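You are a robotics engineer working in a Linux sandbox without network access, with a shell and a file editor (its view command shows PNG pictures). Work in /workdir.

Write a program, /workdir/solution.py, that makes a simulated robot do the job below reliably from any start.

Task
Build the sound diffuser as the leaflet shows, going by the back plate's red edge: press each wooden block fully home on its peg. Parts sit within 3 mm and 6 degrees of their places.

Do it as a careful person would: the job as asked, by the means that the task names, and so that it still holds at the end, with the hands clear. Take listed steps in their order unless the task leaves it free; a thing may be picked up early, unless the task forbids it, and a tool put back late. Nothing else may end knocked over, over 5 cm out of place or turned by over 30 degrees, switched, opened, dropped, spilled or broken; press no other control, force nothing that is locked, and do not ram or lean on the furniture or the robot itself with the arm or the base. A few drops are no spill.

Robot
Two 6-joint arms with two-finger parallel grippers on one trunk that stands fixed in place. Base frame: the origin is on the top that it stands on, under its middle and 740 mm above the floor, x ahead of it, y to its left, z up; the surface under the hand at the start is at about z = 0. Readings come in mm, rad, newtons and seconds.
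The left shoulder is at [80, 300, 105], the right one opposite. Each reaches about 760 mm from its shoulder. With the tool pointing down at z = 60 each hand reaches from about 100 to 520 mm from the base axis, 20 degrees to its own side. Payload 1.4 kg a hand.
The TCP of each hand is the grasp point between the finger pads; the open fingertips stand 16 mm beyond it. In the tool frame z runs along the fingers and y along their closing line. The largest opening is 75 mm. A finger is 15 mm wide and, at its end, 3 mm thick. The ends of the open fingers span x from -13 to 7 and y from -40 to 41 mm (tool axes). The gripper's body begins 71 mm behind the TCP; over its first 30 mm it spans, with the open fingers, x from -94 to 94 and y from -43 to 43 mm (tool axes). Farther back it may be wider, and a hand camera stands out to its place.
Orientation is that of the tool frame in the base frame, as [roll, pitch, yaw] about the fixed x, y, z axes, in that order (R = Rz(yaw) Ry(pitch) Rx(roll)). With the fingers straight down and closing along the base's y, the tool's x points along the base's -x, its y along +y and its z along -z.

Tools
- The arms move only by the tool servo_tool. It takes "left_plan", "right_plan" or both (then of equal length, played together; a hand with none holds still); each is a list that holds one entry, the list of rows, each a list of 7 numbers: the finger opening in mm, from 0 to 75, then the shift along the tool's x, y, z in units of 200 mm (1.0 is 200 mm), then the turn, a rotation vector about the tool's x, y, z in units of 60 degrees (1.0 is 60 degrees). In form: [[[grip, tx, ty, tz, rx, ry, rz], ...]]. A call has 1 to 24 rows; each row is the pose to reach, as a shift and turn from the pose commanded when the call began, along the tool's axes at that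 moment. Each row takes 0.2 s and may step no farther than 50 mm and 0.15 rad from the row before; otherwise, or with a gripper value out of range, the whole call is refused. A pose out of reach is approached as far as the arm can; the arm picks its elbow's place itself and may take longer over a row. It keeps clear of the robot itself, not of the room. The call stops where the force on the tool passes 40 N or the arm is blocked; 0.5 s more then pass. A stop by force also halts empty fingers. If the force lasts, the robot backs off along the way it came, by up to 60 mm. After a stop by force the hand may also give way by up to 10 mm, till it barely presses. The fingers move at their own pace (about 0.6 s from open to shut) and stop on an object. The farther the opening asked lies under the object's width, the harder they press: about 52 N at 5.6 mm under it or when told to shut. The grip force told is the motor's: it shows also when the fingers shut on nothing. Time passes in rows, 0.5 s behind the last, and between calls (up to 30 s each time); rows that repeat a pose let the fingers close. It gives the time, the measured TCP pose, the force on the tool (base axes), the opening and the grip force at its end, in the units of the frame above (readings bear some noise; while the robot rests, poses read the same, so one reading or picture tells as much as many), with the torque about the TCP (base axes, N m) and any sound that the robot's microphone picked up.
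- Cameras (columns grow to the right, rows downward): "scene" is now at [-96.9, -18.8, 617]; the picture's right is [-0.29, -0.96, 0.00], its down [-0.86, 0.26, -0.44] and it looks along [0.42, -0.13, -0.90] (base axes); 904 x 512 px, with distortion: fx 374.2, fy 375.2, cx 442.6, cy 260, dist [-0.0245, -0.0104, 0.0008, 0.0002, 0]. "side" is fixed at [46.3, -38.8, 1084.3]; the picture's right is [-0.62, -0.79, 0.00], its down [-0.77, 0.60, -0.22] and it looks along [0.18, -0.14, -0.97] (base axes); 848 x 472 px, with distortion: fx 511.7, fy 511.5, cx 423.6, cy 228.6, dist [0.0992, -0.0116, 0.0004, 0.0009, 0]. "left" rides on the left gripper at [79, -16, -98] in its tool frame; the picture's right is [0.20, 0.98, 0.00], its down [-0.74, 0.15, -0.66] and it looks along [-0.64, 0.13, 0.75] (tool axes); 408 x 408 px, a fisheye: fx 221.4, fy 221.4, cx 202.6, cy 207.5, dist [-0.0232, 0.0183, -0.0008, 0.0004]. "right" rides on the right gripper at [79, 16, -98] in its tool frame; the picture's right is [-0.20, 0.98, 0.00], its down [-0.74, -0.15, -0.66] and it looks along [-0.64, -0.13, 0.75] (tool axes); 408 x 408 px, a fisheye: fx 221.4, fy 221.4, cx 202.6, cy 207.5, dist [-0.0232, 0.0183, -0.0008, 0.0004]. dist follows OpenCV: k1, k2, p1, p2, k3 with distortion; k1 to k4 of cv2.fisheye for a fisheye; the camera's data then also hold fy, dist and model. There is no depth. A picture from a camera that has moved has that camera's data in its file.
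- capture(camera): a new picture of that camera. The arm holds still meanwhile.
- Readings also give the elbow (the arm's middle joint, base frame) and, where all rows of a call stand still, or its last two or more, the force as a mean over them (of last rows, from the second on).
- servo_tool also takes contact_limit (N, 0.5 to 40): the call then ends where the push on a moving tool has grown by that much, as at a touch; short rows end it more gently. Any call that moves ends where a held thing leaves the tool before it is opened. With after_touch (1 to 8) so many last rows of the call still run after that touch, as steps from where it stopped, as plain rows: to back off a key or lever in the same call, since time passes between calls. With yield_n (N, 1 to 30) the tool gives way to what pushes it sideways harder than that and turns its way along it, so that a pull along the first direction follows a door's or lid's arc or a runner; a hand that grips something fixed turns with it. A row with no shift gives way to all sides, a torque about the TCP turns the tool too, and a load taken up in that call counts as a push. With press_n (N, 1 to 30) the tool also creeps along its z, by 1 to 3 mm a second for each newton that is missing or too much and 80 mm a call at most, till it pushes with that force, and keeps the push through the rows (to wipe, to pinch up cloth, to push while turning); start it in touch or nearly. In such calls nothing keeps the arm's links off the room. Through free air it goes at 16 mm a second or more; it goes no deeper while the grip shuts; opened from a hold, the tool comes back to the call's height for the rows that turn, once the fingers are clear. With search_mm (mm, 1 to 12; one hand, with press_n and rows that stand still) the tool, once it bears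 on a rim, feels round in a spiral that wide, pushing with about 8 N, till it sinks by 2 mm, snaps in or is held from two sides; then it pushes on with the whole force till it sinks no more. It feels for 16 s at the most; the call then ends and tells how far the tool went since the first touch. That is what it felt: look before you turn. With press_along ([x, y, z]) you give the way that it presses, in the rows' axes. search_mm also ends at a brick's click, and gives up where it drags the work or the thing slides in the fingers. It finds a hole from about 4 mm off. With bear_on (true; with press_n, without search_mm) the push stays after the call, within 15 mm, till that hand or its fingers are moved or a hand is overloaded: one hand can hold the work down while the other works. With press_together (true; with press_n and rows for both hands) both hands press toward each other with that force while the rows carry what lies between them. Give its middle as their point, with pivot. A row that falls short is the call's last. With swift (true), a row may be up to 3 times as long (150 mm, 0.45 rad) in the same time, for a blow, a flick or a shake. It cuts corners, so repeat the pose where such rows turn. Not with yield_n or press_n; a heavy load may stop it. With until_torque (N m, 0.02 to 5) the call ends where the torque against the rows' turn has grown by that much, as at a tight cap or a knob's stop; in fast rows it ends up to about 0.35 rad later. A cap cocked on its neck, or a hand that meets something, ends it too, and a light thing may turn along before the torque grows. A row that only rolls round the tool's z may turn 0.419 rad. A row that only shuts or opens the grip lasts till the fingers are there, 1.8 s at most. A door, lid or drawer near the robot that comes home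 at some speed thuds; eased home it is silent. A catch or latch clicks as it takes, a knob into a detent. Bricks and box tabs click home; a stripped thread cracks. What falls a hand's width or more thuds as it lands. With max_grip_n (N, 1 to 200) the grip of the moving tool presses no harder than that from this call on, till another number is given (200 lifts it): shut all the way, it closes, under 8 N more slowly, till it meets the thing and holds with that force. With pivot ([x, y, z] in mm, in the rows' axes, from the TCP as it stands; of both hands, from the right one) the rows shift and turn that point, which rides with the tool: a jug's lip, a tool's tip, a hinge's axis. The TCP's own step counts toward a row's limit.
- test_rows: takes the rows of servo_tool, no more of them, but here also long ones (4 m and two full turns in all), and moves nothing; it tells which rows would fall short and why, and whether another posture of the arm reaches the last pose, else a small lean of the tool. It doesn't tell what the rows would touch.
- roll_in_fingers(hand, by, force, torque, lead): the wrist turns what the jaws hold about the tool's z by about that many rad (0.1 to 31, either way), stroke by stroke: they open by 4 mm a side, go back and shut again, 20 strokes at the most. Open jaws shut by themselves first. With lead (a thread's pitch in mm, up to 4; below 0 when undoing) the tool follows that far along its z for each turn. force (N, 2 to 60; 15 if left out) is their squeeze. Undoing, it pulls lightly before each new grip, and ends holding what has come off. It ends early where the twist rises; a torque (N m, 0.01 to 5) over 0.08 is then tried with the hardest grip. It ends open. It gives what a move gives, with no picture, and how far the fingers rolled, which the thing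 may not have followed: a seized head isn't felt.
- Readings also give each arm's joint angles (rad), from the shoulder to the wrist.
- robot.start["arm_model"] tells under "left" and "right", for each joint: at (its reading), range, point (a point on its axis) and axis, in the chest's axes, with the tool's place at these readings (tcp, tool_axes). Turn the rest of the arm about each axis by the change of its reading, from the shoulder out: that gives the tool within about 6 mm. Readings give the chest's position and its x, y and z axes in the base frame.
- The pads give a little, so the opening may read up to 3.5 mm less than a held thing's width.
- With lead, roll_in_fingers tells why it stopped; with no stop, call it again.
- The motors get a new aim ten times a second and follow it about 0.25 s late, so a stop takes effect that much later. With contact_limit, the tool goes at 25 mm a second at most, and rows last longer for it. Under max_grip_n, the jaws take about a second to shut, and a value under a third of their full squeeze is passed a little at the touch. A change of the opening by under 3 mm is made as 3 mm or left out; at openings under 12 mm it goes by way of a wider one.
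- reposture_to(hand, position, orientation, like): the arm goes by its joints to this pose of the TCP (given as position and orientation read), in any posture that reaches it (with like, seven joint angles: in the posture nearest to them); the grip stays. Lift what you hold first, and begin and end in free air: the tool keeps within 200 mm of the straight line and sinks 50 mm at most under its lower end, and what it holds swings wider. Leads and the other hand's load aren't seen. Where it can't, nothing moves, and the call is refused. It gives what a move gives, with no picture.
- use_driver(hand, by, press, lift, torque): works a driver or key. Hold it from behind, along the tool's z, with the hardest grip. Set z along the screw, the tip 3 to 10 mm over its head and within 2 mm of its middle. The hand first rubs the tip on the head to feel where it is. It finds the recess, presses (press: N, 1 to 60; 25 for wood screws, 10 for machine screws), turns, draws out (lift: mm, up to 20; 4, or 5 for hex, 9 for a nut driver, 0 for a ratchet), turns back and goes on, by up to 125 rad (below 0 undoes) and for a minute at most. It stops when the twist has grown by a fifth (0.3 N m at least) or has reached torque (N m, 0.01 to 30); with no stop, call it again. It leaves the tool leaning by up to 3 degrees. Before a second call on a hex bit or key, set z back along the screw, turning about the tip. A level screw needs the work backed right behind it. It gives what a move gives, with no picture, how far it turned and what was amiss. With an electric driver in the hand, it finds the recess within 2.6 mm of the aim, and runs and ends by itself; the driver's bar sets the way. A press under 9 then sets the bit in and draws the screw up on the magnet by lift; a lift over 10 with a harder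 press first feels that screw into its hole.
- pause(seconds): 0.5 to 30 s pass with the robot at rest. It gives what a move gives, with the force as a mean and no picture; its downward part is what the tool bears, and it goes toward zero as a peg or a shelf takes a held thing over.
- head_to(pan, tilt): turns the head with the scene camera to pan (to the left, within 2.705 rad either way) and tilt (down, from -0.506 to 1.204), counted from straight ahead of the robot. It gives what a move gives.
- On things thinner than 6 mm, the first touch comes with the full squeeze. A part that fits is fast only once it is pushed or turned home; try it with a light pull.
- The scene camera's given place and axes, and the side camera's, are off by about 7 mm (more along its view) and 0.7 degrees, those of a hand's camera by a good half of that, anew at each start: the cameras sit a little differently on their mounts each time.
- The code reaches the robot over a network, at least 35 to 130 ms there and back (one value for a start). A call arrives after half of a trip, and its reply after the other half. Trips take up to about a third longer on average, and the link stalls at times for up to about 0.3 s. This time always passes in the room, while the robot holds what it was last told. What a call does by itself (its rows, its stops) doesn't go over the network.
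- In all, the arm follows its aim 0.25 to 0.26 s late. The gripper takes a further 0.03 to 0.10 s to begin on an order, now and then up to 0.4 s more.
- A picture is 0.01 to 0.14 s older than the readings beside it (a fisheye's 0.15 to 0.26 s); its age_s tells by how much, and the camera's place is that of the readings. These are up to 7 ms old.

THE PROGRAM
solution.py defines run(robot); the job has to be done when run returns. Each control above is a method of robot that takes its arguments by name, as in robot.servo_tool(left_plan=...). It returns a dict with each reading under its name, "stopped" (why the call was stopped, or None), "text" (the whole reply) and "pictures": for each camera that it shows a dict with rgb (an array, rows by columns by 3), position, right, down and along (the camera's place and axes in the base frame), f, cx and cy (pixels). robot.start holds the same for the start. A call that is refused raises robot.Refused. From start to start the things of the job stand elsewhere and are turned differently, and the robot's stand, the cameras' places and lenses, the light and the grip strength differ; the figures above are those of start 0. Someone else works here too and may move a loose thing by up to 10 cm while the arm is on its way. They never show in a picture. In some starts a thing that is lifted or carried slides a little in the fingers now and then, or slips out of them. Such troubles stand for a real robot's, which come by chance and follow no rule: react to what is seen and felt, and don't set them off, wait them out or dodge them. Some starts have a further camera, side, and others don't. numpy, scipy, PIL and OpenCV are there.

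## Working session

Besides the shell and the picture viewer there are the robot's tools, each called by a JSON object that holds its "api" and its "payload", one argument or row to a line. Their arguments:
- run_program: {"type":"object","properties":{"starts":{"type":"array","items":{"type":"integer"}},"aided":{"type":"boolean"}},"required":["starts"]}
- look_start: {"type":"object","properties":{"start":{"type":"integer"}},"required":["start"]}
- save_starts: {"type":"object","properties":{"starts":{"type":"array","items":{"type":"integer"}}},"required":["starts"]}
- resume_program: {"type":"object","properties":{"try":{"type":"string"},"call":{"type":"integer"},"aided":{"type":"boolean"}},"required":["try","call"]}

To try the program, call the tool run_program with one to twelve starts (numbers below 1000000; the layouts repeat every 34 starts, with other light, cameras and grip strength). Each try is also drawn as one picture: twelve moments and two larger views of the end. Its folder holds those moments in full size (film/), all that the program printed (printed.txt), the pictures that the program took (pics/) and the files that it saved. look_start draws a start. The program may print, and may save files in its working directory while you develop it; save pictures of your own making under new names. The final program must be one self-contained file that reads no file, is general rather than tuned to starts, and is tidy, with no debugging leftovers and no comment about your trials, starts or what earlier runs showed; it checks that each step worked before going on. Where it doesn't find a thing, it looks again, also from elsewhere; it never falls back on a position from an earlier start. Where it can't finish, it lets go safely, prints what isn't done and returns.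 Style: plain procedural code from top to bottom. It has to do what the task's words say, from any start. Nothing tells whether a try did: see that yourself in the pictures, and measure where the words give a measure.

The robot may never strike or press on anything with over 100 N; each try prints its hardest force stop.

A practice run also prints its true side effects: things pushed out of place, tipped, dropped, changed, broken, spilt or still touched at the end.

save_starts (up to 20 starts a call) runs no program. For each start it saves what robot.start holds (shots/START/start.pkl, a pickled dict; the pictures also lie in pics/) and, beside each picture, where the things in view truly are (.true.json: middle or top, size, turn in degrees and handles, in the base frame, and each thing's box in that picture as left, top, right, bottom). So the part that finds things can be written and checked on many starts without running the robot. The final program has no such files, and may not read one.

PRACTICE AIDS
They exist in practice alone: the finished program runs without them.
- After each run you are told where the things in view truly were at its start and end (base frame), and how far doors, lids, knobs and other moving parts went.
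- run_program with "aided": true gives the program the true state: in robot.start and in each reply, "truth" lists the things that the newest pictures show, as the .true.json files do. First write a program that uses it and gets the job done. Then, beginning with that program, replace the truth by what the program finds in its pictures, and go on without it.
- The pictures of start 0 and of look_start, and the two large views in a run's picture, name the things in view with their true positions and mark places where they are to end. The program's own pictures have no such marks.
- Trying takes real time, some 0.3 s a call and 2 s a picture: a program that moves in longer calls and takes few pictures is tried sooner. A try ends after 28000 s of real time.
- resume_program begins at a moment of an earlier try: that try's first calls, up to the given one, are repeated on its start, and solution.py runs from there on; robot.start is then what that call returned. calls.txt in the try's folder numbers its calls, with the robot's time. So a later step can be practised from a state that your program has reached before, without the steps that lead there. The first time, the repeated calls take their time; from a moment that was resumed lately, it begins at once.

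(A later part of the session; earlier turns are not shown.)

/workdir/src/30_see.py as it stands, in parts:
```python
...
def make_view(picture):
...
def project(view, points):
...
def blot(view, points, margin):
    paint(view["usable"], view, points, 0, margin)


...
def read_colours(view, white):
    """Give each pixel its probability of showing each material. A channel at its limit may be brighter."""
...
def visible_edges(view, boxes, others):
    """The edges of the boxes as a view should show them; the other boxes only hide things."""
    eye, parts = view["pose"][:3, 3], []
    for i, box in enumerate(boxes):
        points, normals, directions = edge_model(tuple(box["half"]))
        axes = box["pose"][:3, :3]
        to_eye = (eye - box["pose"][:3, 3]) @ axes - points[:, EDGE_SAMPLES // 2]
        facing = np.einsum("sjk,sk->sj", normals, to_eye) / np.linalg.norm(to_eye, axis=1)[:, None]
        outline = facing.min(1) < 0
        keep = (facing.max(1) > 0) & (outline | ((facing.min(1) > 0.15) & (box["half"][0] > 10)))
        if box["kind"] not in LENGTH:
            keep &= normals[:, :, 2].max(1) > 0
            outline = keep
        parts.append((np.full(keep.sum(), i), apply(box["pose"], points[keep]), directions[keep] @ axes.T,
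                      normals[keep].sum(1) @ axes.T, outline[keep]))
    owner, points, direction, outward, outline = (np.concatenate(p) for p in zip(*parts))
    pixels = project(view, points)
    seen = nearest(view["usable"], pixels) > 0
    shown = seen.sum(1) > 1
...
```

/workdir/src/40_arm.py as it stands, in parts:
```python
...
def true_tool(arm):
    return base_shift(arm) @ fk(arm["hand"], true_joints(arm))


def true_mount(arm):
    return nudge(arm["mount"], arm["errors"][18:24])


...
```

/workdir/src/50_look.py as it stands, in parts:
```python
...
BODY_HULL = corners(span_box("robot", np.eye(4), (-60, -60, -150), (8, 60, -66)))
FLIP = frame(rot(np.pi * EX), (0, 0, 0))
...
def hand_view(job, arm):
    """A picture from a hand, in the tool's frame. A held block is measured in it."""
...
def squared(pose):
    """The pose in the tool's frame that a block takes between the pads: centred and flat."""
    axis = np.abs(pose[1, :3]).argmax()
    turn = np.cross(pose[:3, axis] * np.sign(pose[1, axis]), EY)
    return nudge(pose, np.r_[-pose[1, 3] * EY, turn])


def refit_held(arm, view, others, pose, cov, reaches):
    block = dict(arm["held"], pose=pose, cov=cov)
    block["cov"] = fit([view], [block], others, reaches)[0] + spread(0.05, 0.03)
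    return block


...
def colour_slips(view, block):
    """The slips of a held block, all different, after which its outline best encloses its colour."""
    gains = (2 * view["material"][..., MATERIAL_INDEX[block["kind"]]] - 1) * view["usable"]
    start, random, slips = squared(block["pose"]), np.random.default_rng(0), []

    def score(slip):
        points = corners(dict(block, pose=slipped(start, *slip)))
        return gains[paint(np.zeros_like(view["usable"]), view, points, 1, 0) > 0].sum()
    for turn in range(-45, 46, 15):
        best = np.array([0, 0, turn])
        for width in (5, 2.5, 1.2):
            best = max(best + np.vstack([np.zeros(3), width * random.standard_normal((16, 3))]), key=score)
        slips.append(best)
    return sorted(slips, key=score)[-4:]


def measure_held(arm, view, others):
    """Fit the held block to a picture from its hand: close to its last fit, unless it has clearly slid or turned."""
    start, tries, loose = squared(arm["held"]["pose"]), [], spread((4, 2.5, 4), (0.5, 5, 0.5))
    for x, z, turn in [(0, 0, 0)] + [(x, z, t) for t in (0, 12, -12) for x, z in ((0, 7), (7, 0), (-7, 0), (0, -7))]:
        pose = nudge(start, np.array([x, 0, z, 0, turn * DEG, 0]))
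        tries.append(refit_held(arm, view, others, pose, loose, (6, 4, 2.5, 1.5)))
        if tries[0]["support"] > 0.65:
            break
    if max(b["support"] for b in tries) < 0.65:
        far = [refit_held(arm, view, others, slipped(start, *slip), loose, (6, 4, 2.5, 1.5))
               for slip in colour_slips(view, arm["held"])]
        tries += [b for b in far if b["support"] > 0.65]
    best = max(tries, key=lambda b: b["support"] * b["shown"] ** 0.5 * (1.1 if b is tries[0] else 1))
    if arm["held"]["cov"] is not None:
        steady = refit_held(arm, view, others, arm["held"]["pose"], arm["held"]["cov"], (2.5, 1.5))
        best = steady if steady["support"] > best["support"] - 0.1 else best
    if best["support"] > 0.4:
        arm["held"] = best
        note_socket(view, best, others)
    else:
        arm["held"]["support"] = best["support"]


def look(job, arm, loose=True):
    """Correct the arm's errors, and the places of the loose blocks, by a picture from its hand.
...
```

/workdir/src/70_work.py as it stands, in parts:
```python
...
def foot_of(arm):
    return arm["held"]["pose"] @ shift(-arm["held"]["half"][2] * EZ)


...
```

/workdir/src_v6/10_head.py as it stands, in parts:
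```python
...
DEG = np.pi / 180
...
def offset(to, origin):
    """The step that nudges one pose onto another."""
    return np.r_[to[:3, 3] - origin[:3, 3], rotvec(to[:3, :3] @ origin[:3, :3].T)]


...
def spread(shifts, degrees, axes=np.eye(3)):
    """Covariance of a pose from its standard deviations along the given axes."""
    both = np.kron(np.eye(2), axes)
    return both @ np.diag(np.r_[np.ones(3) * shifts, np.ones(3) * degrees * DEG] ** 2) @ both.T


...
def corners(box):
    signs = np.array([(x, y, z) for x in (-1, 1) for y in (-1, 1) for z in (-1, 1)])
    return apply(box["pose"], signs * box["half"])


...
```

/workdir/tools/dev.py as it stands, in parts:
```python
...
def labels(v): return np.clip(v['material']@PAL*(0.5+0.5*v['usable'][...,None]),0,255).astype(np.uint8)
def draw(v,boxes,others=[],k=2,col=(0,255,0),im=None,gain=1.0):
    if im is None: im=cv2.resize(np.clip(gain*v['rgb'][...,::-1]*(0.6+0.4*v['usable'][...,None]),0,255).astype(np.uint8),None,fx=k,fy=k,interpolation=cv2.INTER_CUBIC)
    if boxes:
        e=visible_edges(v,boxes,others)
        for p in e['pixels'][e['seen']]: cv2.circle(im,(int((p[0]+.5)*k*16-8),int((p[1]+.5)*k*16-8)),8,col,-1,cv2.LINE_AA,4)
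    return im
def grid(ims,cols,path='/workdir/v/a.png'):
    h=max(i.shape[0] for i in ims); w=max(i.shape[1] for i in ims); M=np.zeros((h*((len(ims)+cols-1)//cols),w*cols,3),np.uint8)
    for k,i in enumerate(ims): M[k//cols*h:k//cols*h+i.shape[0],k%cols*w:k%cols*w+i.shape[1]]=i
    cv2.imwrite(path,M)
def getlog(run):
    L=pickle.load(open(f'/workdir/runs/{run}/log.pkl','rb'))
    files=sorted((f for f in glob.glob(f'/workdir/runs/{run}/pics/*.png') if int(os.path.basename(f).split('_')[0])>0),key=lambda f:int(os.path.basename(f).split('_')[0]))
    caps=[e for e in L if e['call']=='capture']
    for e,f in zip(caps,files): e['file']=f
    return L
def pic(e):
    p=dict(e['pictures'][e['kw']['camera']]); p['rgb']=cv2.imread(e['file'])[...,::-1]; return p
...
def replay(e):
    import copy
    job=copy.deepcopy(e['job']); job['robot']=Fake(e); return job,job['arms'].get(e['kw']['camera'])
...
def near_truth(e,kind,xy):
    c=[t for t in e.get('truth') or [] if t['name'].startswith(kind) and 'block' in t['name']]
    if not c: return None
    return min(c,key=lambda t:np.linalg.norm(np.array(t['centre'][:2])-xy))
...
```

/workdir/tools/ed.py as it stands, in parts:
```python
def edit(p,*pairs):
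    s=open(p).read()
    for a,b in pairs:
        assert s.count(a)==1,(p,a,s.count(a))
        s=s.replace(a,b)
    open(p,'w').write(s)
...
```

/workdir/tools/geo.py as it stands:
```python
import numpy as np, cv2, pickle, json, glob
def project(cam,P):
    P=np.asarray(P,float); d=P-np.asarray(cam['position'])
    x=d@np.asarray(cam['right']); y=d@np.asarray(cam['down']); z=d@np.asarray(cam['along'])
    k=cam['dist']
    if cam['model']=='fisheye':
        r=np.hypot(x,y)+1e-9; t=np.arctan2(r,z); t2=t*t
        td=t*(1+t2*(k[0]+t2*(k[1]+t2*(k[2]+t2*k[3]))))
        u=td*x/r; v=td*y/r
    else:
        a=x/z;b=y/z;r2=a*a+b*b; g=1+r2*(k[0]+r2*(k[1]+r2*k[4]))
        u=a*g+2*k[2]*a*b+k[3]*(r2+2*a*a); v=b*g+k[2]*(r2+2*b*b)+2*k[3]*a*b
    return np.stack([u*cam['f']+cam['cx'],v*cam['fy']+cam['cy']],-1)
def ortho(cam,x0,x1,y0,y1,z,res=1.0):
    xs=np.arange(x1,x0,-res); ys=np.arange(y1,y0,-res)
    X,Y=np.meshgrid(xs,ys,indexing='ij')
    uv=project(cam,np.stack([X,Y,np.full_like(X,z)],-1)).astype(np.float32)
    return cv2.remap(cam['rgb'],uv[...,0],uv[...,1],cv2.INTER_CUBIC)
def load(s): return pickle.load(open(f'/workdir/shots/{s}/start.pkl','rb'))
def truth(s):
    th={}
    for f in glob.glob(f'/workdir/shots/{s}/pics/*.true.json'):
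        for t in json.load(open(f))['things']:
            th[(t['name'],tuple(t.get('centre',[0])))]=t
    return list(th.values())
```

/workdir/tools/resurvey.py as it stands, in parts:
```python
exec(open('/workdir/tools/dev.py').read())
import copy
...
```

```bash
cd /workdir && cat > /tmp/a.py <<'E'
exec(open('/workdir/tools/dev.py').read())
L=getlog('023_start71'); ims=[]
for i in (515,517,567):
    job,arm=replay(L[i]); old=dict(arm['held'])
    v=make_view(pic(L[i])); v['pose']=true_mount(arm); blot(v,BODY_HULL,5); read_colours(v,arm['white'])
    hand_view(job,arm)
    im=draw(v,[old],k=3,col=(0,255,0)); im=draw(v,[arm['held']],k=3,col=(255,0,255),im=im); ims.append(im[200:950,250:950])
    ims.append(cv2.resize(labels(v),None,fx=3,fy=3,interpolation=0)[200:950,250:950])
    s=refit_held(dict(arm,held=old),v,[],old['pose'],old['cov'],(2.5,1.5))
    print(i,old['pose'][:3,3],old['support'],old['shown'],'steady',s['pose'][:3,3],s['support'],s['shown'],'new',arm['held']['pose'][:3,3],arm['held']['support'],arm['held']['shown'])
grid(ims[::2]+ims[1::2],3)
E
OMP_NUM_THREADS=1 python3 /tmp/a.py
```

```text
515 [-31.06  -0.25  32.6 ] 0.8365142794337221 42.75068595688283 steady [-31.09  -0.31  32.61] 0.6255297580154024 42.64878152444395 new [-31.09  -0.31  32.61] 0.6255297580154024 42.64878152444395
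517 [-31.08  -0.3   32.57] 0.6255297580154024 42.64878152444395 steady [-31.1   -0.31  32.59] 0.5432301204177944 42.618548836452995 new [-17.27   0.06  46.79] 0.7838653780477765 40.057815575938896
567 [-31.31  -0.18  32.26] 0.6833144063750738 42.55554001918418 steady [-31.33  -0.17  32.26] 0.5817355118666923 42.507726922177454 new [-17.47   0.12  45.99] 0.7661865293489489 40.089660750775664
```

View /workdir/v/a.png

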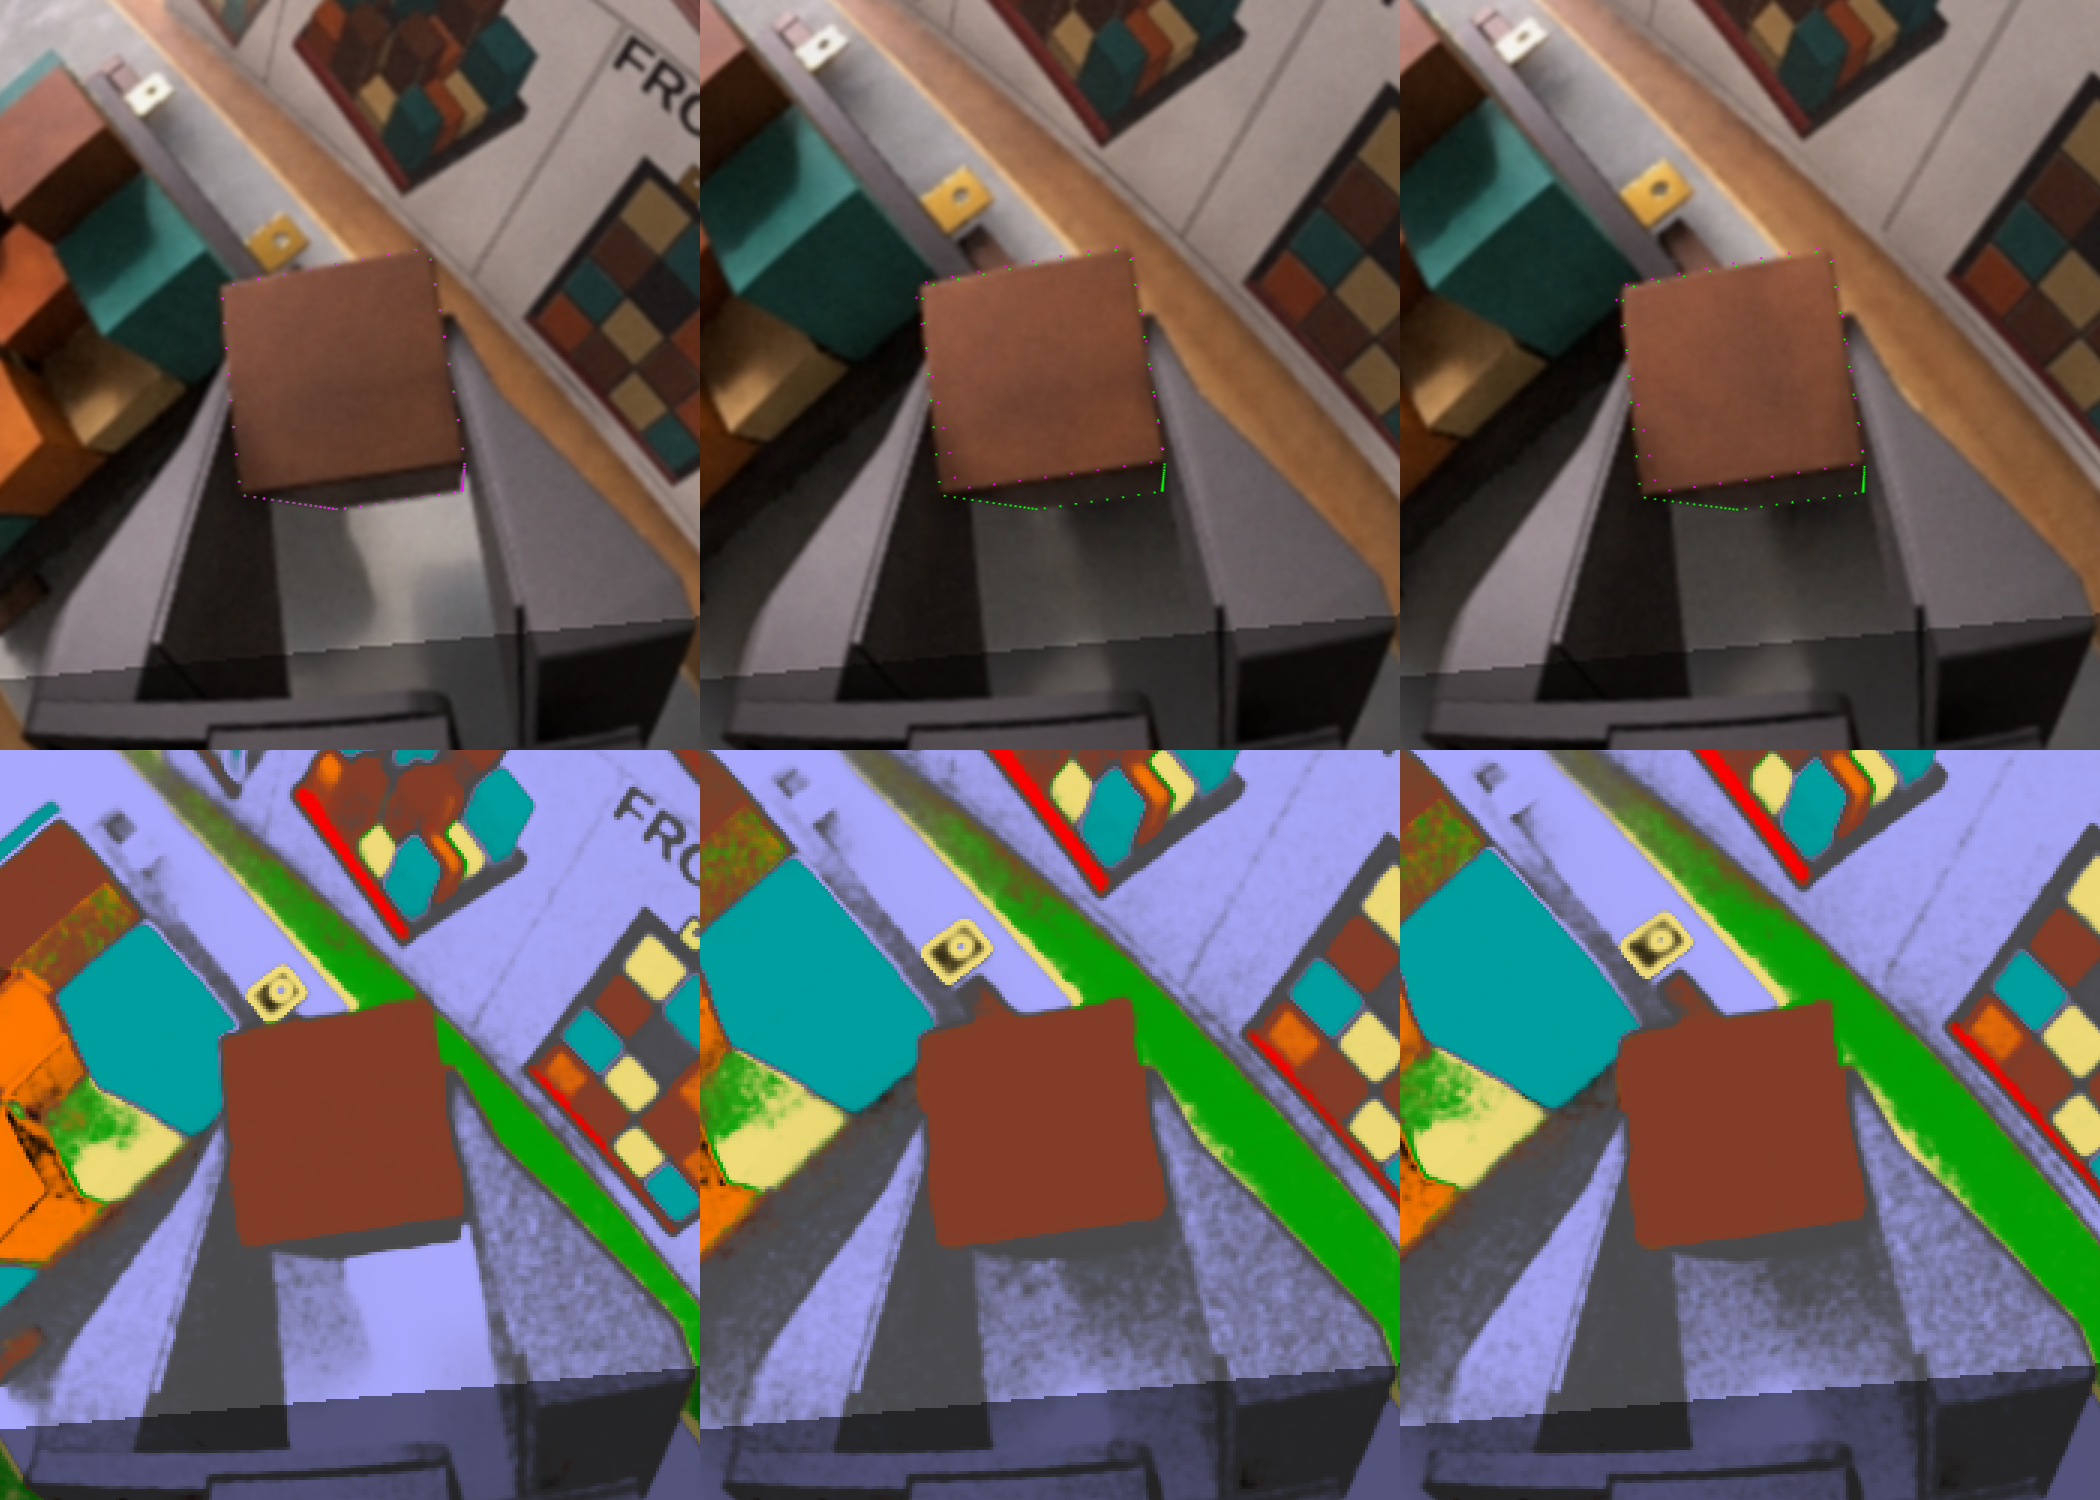

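```bash
cd /workdir && cat tools/heldcmp.py | head -40; cat > /tmp/a.py <<'E'
exec(open('/workdir/tools/dev.py').read())
for run in sorted(os.listdir('/workdir/runs')):
    if not run.startswith(('015','016','017','018','019','020','021','022','023')) or not os.path.exists(f'/workdir/runs/{run}/log.pkl'): continue
    L=getlog(run)
    for i,e in enumerate(L[:-1]):
        if e['call']!='capture' or e['kw']['camera']=='scene' or not e.get('job') or not L[i+1].get('job'): continue
        h=e['kw']['camera']; a=e['job']['arms'][h]; b=L[i+1]['job']['arms'][h]
        if a['held'] is None or b['held'] is None: continue
        p,q=a['held']['pose'],b['held']['pose']
        if p[:3,2]@q[:3,2]<-0.3: q=q@FLIP
        turn=np.degrees(np.arccos(np.clip(p[:3,2]@q[:3,2],-1,1)))
        if turn<7: continue
        v=dict(make_view(pic(e)),pose=true_mount(a))
        C=[corners(dict(a['held'],pose=x)) for x in (p,q)]
        k=np.argsort(np.linalg.norm(C[0]-v['pose'][:3,3],axis=1))[:4]
        ends=[np.arange(s,8,2) for s in (0,1)]; k=min(ends,key=lambda k:np.linalg.norm(C[0][k].mean(0)-v['pose'][:3,3]))
        d=np.linalg.norm(project(v,C[0][k])[:,None]-project(v,C[1])[None],axis=-1).min(1).max()
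        T=true_tool(b); w=T@q; t=near_truth(e,a['held']['kind'],w[:2,3])
        tilt=lambda x: np.degrees(np.arccos(abs((T@x)[2,2])))
        print(run,i,e['stack'][1:3],a['held']['kind'],'first' if a['held']['cov'] is None else 'later','turn %.0f px %.1f sup %.2f'%(turn,d,b['held']['support']),'tilt old %.0f new %.0f true'%(tilt(p),tilt(q)),t and t['tilt'])
E
OMP_NUM_THREADS=1 python3 /tmp/a.py
```

```text
import sys; sys.path.insert(0,'tools')
from dev import *
np.set_printoptions(precision=1)
n=0
for run in sys.argv[1:]:
    L=getlog(run)
    for i,e in enumerate(L[:-1]):
        if e['call']!='capture' or e['kw']['camera']=='scene' or not e.get('job'): continue
        h=e['kw']['camera']
        if e['job']['arms'][h]['held'] is None: continue
        n+=1
        after=L[i+1]['job']['arms'][h]
        if after['held'] is None or after['held'].get('support',1)>0.66: continue
        job,arm=replay(e); t0=time.time(); hand_view(job,arm); T=true_tool(after)
        ts=[t for t in e['truth'] if t['name'].startswith(arm['held']['kind']) and 'block' in t['name']]
        if not ts: continue
        t=min(ts,key=lambda t:np.linalg.norm(np.array(t['centre'])-T[:3,3]))
        tilt=lambda b:np.degrees(np.arccos(abs((T@b['pose'])[2,2])))
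        tt=min(t['tilt'],180-t['tilt'])
        print(run,i,e['stack'][1:3],arm['held']['kind'],'old sup %.2f err %.0f | new sup %.2f err %.0f  %.1fs'%(after['held']['support'],tilt(after['held'])-tt,arm['held']['support'],tilt(arm['held'])-tt,time.time()-t0))
print(n)
015_start3 96 ['pick_up', 'carry_out'] beige first turn 9 px 9.2 sup 0.90 tilt old 25 new 16 true 16
018_start16 321 ['pick_up', 'carry_out'] teal first turn 11 px 6.1 sup 0.78 tilt old 90 new 80 true 90
018_start16 327 ['look', 'put_down'] teal later turn 9 px 4.4 sup 0.92 tilt old 1 new 8 true 9
019_start27 370 ['pick_up', 'carry_out'] teal first turn 8 px 2.6 sup 0.90 tilt old 89 new 81 true 89
019_start27 374 ['look', 'put_down'] teal later turn 8 px 2.2 sup 0.87 tilt old 2 new 10 true 10
020_start37 101 ['pick_up', 'carry_out'] beige first turn 11 px 16.8 sup 0.97 tilt old 14 new 25 true 22
020_start43 368 ['pick_up', 'carry_out'] teal first turn 14 px 29.1 sup 0.48 tilt old 83 new 69 true 69
020_start43 370 ['let_go', 'carry_out'] teal later turn 18 px 34.4 sup 0.47 tilt old 70 new 53 true 68
020_start43 374 ['look', 'put_down'] teal later turn 16 px 20.7 sup 0.59 tilt old 90 new 74 true 29
020_start43 381 ['let_go', 'carry_out'] teal later turn 17 px 9.3 sup 0.50 tilt old 83 new 66 true 38
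020_start43 385 ['look', 'put_down'] teal later turn 21 px 12.7 sup 0.60 tilt old 90 new 69 true 62
021_start51 311 ['look', 'press_home'] orange later turn 7 px 17.8 sup 0.71 tilt old 1 new 8 true 8
022_start56 82 ['pick_up', 'carry_out'] teal first turn 15 px 22.0 sup 0.47 tilt old 90 new 75 true 90
022_start56 86 ['look', 'put_down'] teal later turn 16 px 24.3 sup 0.90 tilt old 1 new 15 true 14
023_start71 129 ['pick_up', 'carry_out'] beige first turn 8 px 18.8 sup 0.80 tilt old 12 new 20 true 18
023_start71 517 ['look', 'put_down'] brown later turn 23 px 6.0 sup 0.78 tilt old 0 new 23 true 0
023_start71 567 ['look', 'put_down'] brown later turn 23 px 5.9 sup 0.77 tilt old 0 new 23 true 1
```

```bash
cd /workdir && rm -rf src_v6 && cp -r src src_v6 && cat > /tmp/e.py <<'E'
exec(open('/workdir/tools/ed.py').read())
edit('/workdir/src/30_see.py',
('''        facing = np.einsum("sjk,sk->sj", normals, to_eye) / np.linalg.norm(to_eye, axis=1)[:, None]
        outline = facing.min(1) < 0
        keep = (facing.max(1) > 0) & (outline | ((facing.min(1) > 0.15) & (box["half"][0] > 10)))
''','''        far, depth = np.linalg.norm(to_eye, axis=1)[:, None], 2 * np.abs(normals[:, ::-1]) @ box["half"]
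        facing = np.einsum("sjk,sk->sj", normals, to_eye) / far
        outline = facing.min(1) < 0
        apart = ((facing > 0.15) | (facing * depth * view["focal"][0] / (far + depth) > 4)).all(1)
        keep = (facing.max(1) > 0) & (outline | (apart & (box["half"][0] > 10)))
'''))
E
python3 /tmp/e.py; cat > tools/heldend.py <<'E'
exec(open('/workdir/tools/dev.py').read())
np.set_printoptions(precision=1)
runs=[r for r in sorted(os.listdir('/workdir/runs')) if r.startswith(('018','019','020','021','022','023'))][int(sys.argv[1])::2]
R=[]
for run in runs:
    L=getlog(run)
    for i,e in enumerate(L[:-1]):
        if e['call']!='capture' or e['kw']['camera']=='scene' or not e.get('job') or not L[i+1].get('job'): continue
        h=e['kw']['camera']; a=e['job']['arms'][h]; after=L[i+1]['job']['arms'][h]
        if a['held'] is None or after['held'] is None: continue
        p=a['held']['pose']; way=p[:3,3]-true_mount(a)[:3,3]; c=abs(way@p[:3,2])/np.linalg.norm(way)
        if c<0.93 or (i%3 and a['held']['cov'] is not None and 'put_down' not in e['stack']): continue
        job,arm=replay(e); hand_view(job,arm); T=true_tool(after)
        ts=[t for t in e['truth'] if t['name'].startswith(arm['held']['kind']) and 'block' in t['name']]
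        if not ts: continue
        t=min(ts,key=lambda t:np.linalg.norm(np.array(t['centre'])-T[:3,3]))
        tilt=lambda b:np.degrees(np.arccos(abs((T@b['pose'])[2,2])))
        tt=min(t['tilt'],180-t['tilt'])
        r=(after['held']['support'],abs(tilt(after['held'])-tt),arm['held']['support'],abs(tilt(arm['held'])-tt)); R.append(r)
        if max(r[1],r[3])>4.5 or r[2]<0.5: print(run,i,e['stack'][1:3],arm['held']['kind'],'c %.2f'%c,'old sup %.2f err %.0f | new sup %.2f err %.0f'%r,flush=True)
R=np.array(R); print(len(R),'mean',R.mean(0).round(2).tolist(),'p95',np.percentile(R,95,0).round(2).tolist())
E
(OMP_NUM_THREADS=1 timeout 570 python3 tools/heldend.py 0 > /tmp/o1 2>&1 &  OMP_NUM_THREADS=1 timeout 570 python3 tools/heldend.py 1 > /tmp/o2 2>&1; wait); cat /tmp/o1 /tmp/o2
```

```text
018_start16 321 ['pick_up', 'carry_out'] teal c 0.99 old sup 0.78 err 10 | new sup 0.78 err 10
018_start16 325 ['look', 'put_down'] teal c 0.98 old sup 0.91 err 10 | new sup 0.91 err 10
021_start51 393 ['pick_up', 'carry_out'] teal c 0.97 old sup 0.88 err 24 | new sup 0.86 err 24
022_start56 82 ['pick_up', 'carry_out'] teal c 0.98 old sup 0.47 err 15 | new sup 0.47 err 15
023_start71 517 ['look', 'put_down'] brown c 0.98 old sup 0.78 err 23 | new sup 0.78 err 23
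023_start71 567 ['look', 'put_down'] brown c 0.98 old sup 0.77 err 22 | new sup 0.54 err 1
334 mean [0.85, 1.04, 0.85, 0.96] p95 [0.96, 2.89, 0.96, 2.87]
019_start27 370 ['pick_up', 'carry_out'] teal c 0.98 old sup 0.90 err 8 | new sup 0.80 err 0
020_start41 313 ['pick_up', 'carry_out'] teal c 0.97 old sup 0.84 err 6 | new sup 0.85 err 6
292 mean [0.84, 0.82, 0.85, 0.8] p95 [0.95, 2.96, 0.95, 2.92]
```

```bash
cd /workdir && cat > /tmp/a.py <<'E'
exec(open('/workdir/tools/dev.py').read())
ims=[]
for run,i in (('018_start16',321),('022_start56',82),('023_start71',517),('020_start41',313)):
    L=getlog(run)
    job,arm=replay(L[i]); old=dict(arm['held'])
    v=make_view(pic(L[i])); v['pose']=true_mount(arm); blot(v,BODY_HULL,5); read_colours(v,arm['white'])
    hand_view(job,arm)
    s=refit_held(dict(arm,held=old),v,[],squared(old['pose']),spread((4, 2.5, 4), (0.5, 5, 0.5)),(6,4,2.5,1.5))
    s2=refit_held(dict(arm,held=old),v,[],squared(old['pose']),spread((4, 2.5, 4), (0.5, 2, 0.5)),(6,4,2.5,1.5))
    im=draw(v,[old],k=4,col=(0,255,255),gain=1.5); im=draw(v,[s],k=4,col=(0,255,0),im=im); im=draw(v,[arm['held']],k=4,col=(255,0,255),im=im); ims.append(im[480:1080,520:1040])
    ims.append(cv2.resize(labels(v),None,fx=4,fy=4,interpolation=0)[480:1080,520:1040])
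    f=lambda b:(b['pose'][:3,3].round(1),round(np.degrees(np.arctan2(b['pose'][0,2],-b['pose'][2,2])),1),round(b.get('support',0),2),round(b.get('shown',0)))
    print(i,'old',f(old),'refit',f(s),'tight',f(s2),'new',f(arm['held']))
grid(ims[::2]+ims[1::2],4)
E
OMP_NUM_THREADS=1 python3 /tmp/a.py
```

```text
321 old (array([-0.7,  0. ,  7. ]), np.float64(40.0), np.float64(0.84), 41) refit (array([-0.9, -0.9,  6.4]), np.float64(39.0), np.float64(0.61), 32) tight (array([-1.2, -0.9,  6.1]), np.float64(39.8), np.float64(0.61), 32) new (array([-4.2,  3.6,  0.1]), np.float64(50.6), np.float64(0.78), 43)
82 old (array([-24.7,   0. ,  24.2]), np.float64(50.0), np.float64(0.8), 54) refit (array([-25.4,   0.9,  21.8]), np.float64(52.6), np.float64(0.35), 48) tight (array([-28.1,   0.9,  22.1]), np.float64(50.2), np.float64(0.45), 39) new (array([-17.9,   0.7,  25.3]), np.float64(65.4), np.float64(0.47), 61)
517 old (array([-31.1,  -0.3,  32.6]), np.float64(50.2), np.float64(0.63), 43) refit (array([-30.4,   0.4,  31.9]), np.float64(50.7), np.float64(0.6), 51) tight (array([-30.3,   0.3,  31.9]), np.float64(50.6), np.float64(0.61), 51) new (array([-17.3,   0.1,  46.8]), np.float64(26.7), np.float64(0.78), 40)
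313 old (array([-20.9,   0. ,  24.1]), np.float64(50.0), np.float64(0.95), 55) refit (array([-20.6,   0.1,  27. ]), np.float64(44.6), np.float64(0.85), 39) tight (array([-20.6,   0.1,  27. ]), np.float64(44.6), np.float64(0.87), 39) new (array([-20.6,   0.1,  27. ]), np.float64(44.6), np.float64(0.85), 39)
```

View /workdir/v/a.png

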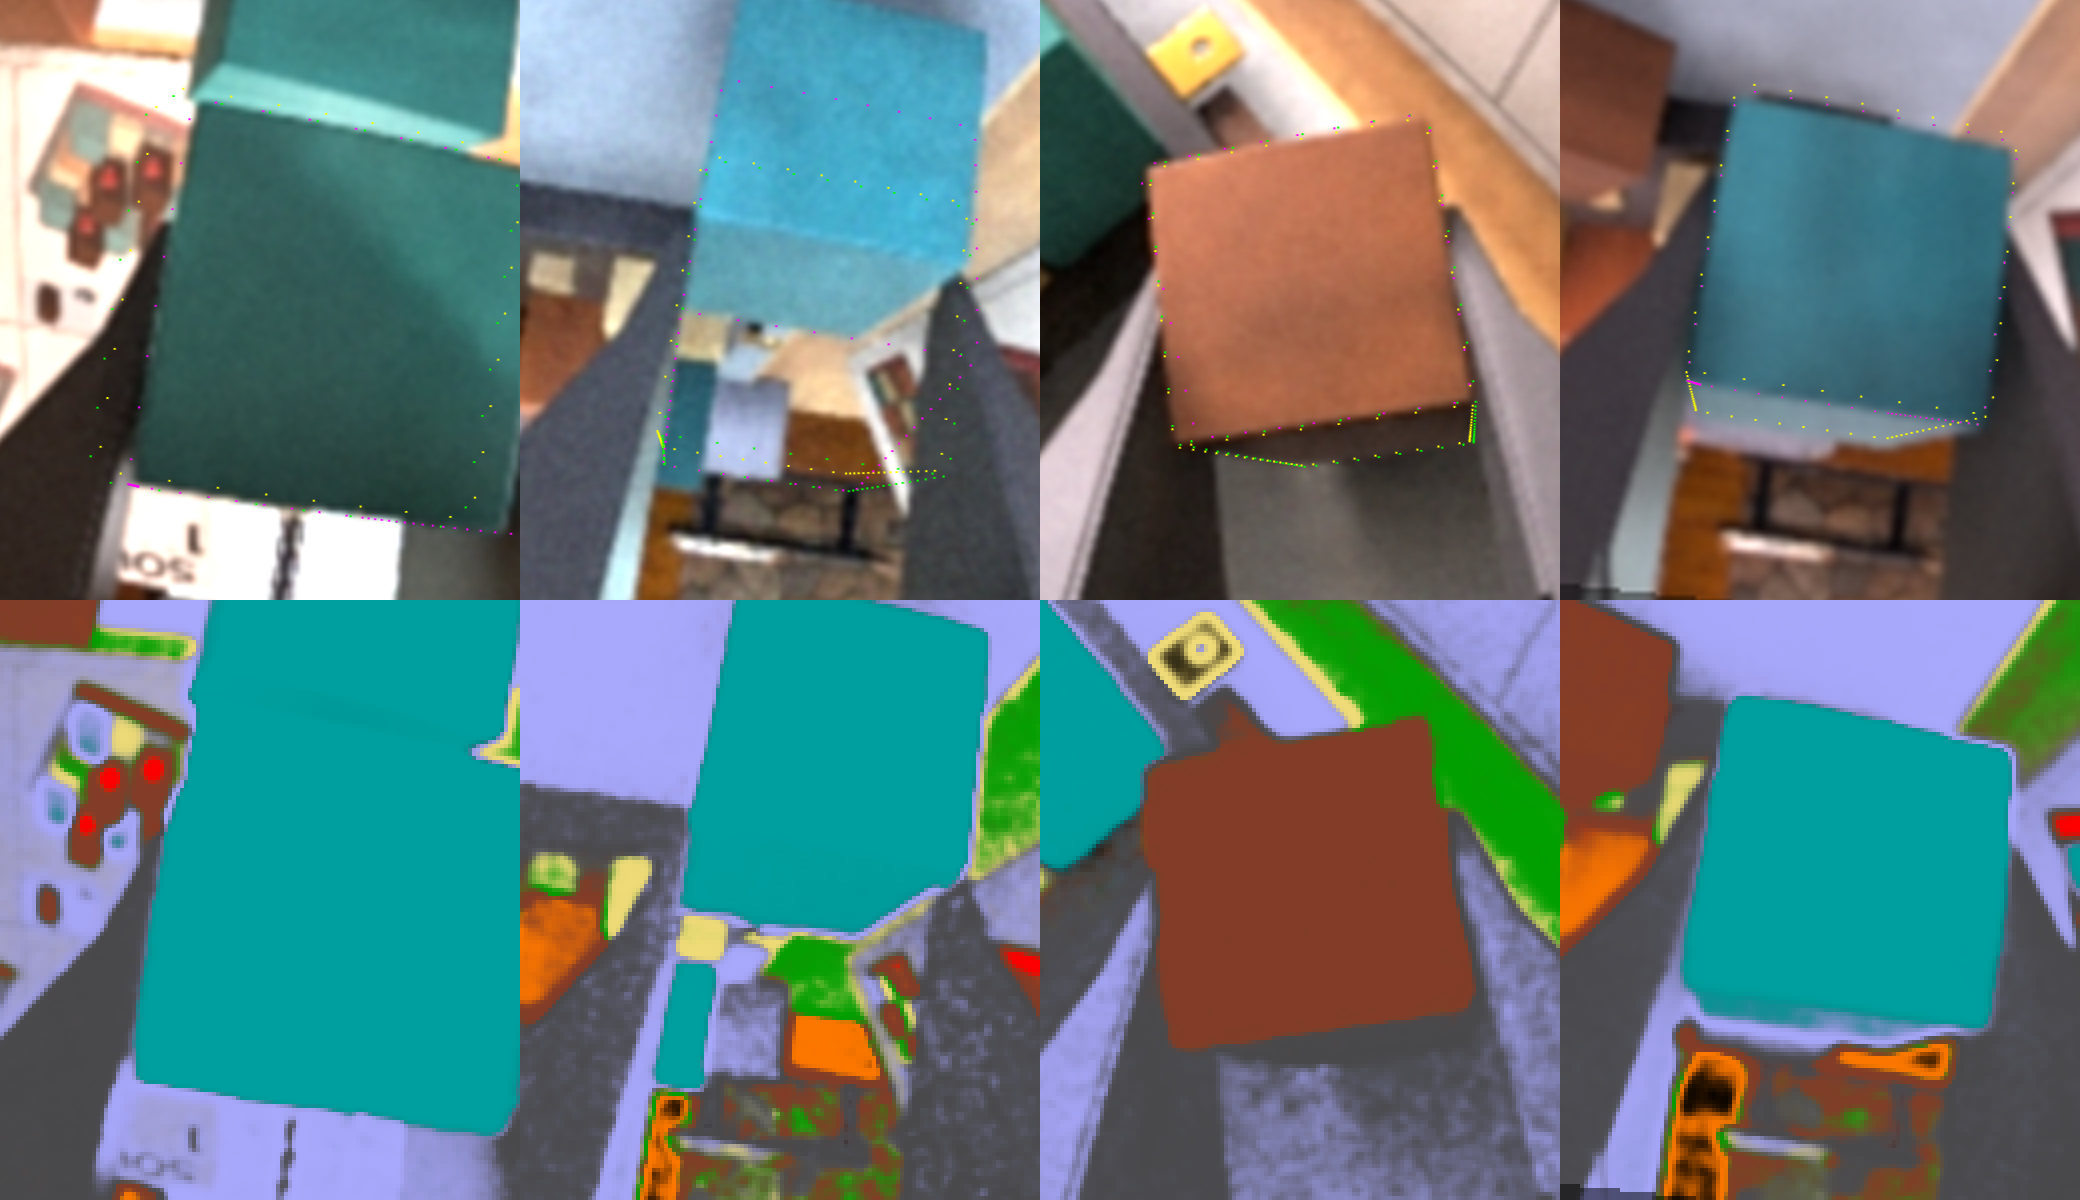

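```bash
cd /workdir && cat > /tmp/e.py <<'E'
exec(open('/workdir/tools/ed.py').read())
edit('/workdir/src/50_look.py',
('''        best = steady if steady["support"] > best["support"] - 0.1 else best
''','''        if steady["support"] > best["support"] * min(0.88, 0.88 * best["shown"] / (steady["shown"] + 1e-6)):
            best = steady
'''),
('for width in (5, 2.5, 1.2):','for width in (8, 5, 2.5, 1.2):'))
E
python3 /tmp/e.py; (OMP_NUM_THREADS=1 timeout 570 python3 tools/heldend.py 0 > /tmp/o1 2>&1 &  OMP_NUM_THREADS=1 timeout 570 python3 tools/heldend.py 1 > /tmp/o2 2>&1; wait); cat /tmp/o1 /tmp/o2
cat > /tmp/b.py <<'E'
exec(open('/workdir/tools/dev.py').read())
for run,I in (('018_start16',(327,)),('019_start27',(374,)),('020_start37',(101,)),('020_start43',(368,370,374,381,385)),('021_start51',(311,)),('022_start56',(86,)),('023_start71',(129,)),('015_start3',(96,))):
    L=getlog(run)
    for i in I:
        e=L[i]; h=e['kw']['camera']; after=L[i+1]['job']['arms'][h]
        job,arm=replay(e); hand_view(job,arm); T=true_tool(after); t=near_truth(e,arm['held']['kind'],T[:2,3])
        tilt=lambda b:np.degrees(np.arccos(abs((T@b['pose'])[2,2])))
        print(run,i,'old %.2f %.0f new %.2f %.0f true'%(after['held']['support'],tilt(after['held']),arm['held']['support'],tilt(arm['held'])),t['tilt'])
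E
OMP_NUM_THREADS=1 python3 /tmp/b.py
```

```text
018_start16 321 ['pick_up', 'carry_out'] teal c 0.99 old sup 0.78 err 10 | new sup 0.78 err 10
018_start16 325 ['look', 'put_down'] teal c 0.98 old sup 0.91 err 10 | new sup 0.91 err 10
018_start16 327 ['look', 'put_down'] teal c 0.98 old sup 0.92 err 1 | new sup 0.78 err 8
021_start51 393 ['pick_up', 'carry_out'] teal c 0.97 old sup 0.88 err 24 | new sup 0.86 err 24
022_start56 82 ['pick_up', 'carry_out'] teal c 0.98 old sup 0.47 err 15 | new sup 0.85 err 0
023_start71 517 ['look', 'put_down'] brown c 0.98 old sup 0.78 err 23 | new sup 0.57 err 0
023_start71 567 ['look', 'put_down'] brown c 0.98 old sup 0.77 err 22 | new sup 0.63 err 0
334 mean [0.85, 1.04, 0.85, 0.87] p95 [0.96, 2.89, 0.96, 2.62]
019_start27 370 ['pick_up', 'carry_out'] teal c 0.98 old sup 0.90 err 8 | new sup 0.80 err 0
020_start41 313 ['pick_up', 'carry_out'] teal c 0.97 old sup 0.84 err 6 | new sup 0.85 err 6
020_start43 368 ['pick_up', 'carry_out'] teal c 0.93 old sup 0.48 err 0 | new sup 0.84 err 9
292 mean [0.84, 0.82, 0.84, 0.81] p95 [0.95, 2.96, 0.94, 2.74]
018_start16 327 old 0.92 8 new 0.78 1 true 9
019_start27 374 old 0.87 10 new 0.89 10 true 10
020_start37 101 old 0.97 25 new 0.97 25 true 22
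020_start43 368 old 0.48 69 new 0.84 60 true 69
020_start43 370 old 0.47 53 new 0.92 66 true 68
020_start43 374 old 0.59 74 new 0.96 33 true 29
020_start43 381 old 0.50 66 new 0.94 38 true 38
020_start43 385 old 0.60 69 new 0.94 62 true 62
021_start51 311 old 0.71 8 new 0.71 8 true 8
022_start56 86 old 0.90 15 new 0.89 15 true 14
023_start71 129 old 0.80 20 new 0.83 18 true 18
015_start3 96 old 0.90 16 new 0.67 25 true 16
```

```bash
cd /workdir && sed "s#^for run,I in .*#exec(open('/workdir/src_v6/30_see.py').read()); exec(open('/workdir/src_v6/50_look.py').read())\nfor run,I in (('015_start3',(96,)),):#" /tmp/b.py > /tmp/c.py; OMP_NUM_THREADS=1 python3 /tmp/c.py; cat > /tmp/lc.py <<'E'
exec(open('/workdir/tools/dev.py').read())
runs=[r for r in sorted(os.listdir('/workdir/runs')) if r.startswith('023')][int(sys.argv[1])::2]
R=[]
for run in runs:
    L=getlog(run)
    for i,e in enumerate(L[:-1]):
        if e['call']!='capture' or e['stack'][1:3]!=['look','line_up'] or i%3: continue
        job,arm=replay(e); after=L[i+1]['job']['arms'][arm['hand']]
        if after['held'] is None: continue
        ok=look(job,arm,False)
        d=offset(true_tool(arm)@foot_of(arm),true_tool(after)@foot_of(after))
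        R.append((np.linalg.norm(d[:2]),abs(d[2]),np.linalg.norm(d[3:])/DEG,arm['held']['support']-after['held']['support'],ok is None))
        if R[-1][0]>0.5: print(run,i,np.round(R[-1],2))
R=np.array(R); print(len(R)); print(np.percentile(R,(1,50,90,99,100),0).round(3))
E
(OMP_NUM_THREADS=1 timeout 570 python3 /tmp/lc.py 0 > /tmp/o1 2>&1 &  OMP_NUM_THREADS=1 timeout 570 python3 /tmp/lc.py 1 > /tmp/o2 2>&1; wait); cat /tmp/o1 /tmp/o2
```

```text
015_start3 96 old 0.90 16 new 0.90 16 true 16
023_start64 513 [ 2.67  0.47  1.52 -0.1   0.  ]
95
[[ 0.    0.    0.   -0.01  0.  ]
 [ 0.    0.    0.    0.    0.  ]
 [ 0.01  0.01  0.01  0.    0.  ]
 [ 0.26  0.15  0.16  0.03  0.  ]
 [ 2.67  0.47  1.52  0.03  0.  ]]
101
[[0.   0.   0.   0.   0.  ]
 [0.   0.   0.   0.   0.  ]
 [0.   0.   0.   0.   0.  ]
 [0.03 0.03 0.02 0.   0.  ]
 [0.06 0.08 0.04 0.   0.  ]]
```

```bash
cd /workdir && diff -r src_v6 src; cat > /tmp/a.py <<'E'
exec(open('/workdir/tools/dev.py').read())
ims=[]
f=lambda b:(b['pose'][:3,3].round(1).tolist(),round(float(np.degrees(np.arctan2(b['pose'][0,2],-b['pose'][2,2]))),1),round(float(b.get('support',0)),2),round(float(b.get('shown',0))))
_r=refit_held
def refit_held(*a):
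    b=_r(*a); print('    try',f(b),a[-1]); return b
for run,i in (('015_start3',96),('023_start64',513)):
    L=getlog(run)
    job,arm=replay(L[i]); old=dict(arm['held']); logged=L[i+1]['job']['arms'][arm['hand']]['held']
    v=make_view(pic(L[i])); v['pose']=true_mount(arm); blot(v,BODY_HULL,5); read_colours(v,arm['white'])
    print(run,i,'before',f(old),'logged',f(logged))
    hand_view(job,arm); print('  new',f(arm['held']))
    im=draw(v,[logged],k=4,col=(0,255,0),gain=1.2); im=draw(v,[arm['held']],k=4,col=(255,0,255),im=im); ims.append(im[400:1150,450:1150])
grid(ims,2)
E
OMP_NUM_THREADS=1 python3 /tmp/a.py
```

```text
diff -r src_v6/30_see.py src/30_see.py
140c140,141
<         facing = np.einsum("sjk,sk->sj", normals, to_eye) / np.linalg.norm(to_eye, axis=1)[:, None]
---
>         far, depth = np.linalg.norm(to_eye, axis=1)[:, None], 2 * np.abs(normals[:, ::-1]) @ box["half"]
>         facing = np.einsum("sjk,sk->sj", normals, to_eye) / far
142c143,144
<         keep = (facing.max(1) > 0) & (outline | ((facing.min(1) > 0.15) & (box["half"][0] > 10)))
---
>         apart = ((facing > 0.15) | (facing * depth * view["focal"][0] / (far + depth) > 4)).all(1)
>         keep = (facing.max(1) > 0) & (outline | (apart & (box["half"][0] > 10)))
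diff -r src_v6/50_look.py src/50_look.py
91c91
<         for width in (5, 2.5, 1.2):
---
>         for width in (8, 5, 2.5, 1.2):
112c112,113
<         best = steady if steady["support"] > best["support"] - 0.1 else best
---
>         if steady["support"] > best["support"] * min(0.88, 0.88 * best["shown"] / (steady["shown"] + 1e-6)):
>             best = steady
015_start3 96 before ([0.1, 0.0, 21.8], 20.0, 0.83, 32) logged ([8.2, 0.5, 21.5], 11.3, 0.9, 45)
    try ([6.5, 0.8, 19.5], 20.1, 0.67, 32) (6, 4, 2.5, 1.5)
  new ([6.5, 0.8, 19.5], 20.1, 0.67, 32)
023_start64 513 before ([24.0, 0.9, 41.2], -30.5, 0.79, 48) logged ([23.1, 0.4, 42.2], -29.1, 0.89, 50)
    try ([23.1, 0.4, 42.2], -29.1, 0.89, 50) (6, 4, 2.5, 1.5)
    try ([24.0, 0.9, 41.2], -30.5, 0.79, 48) (2.5, 1.5)
  new ([24.0, 0.9, 41.2], -30.5, 0.79, 48)
```

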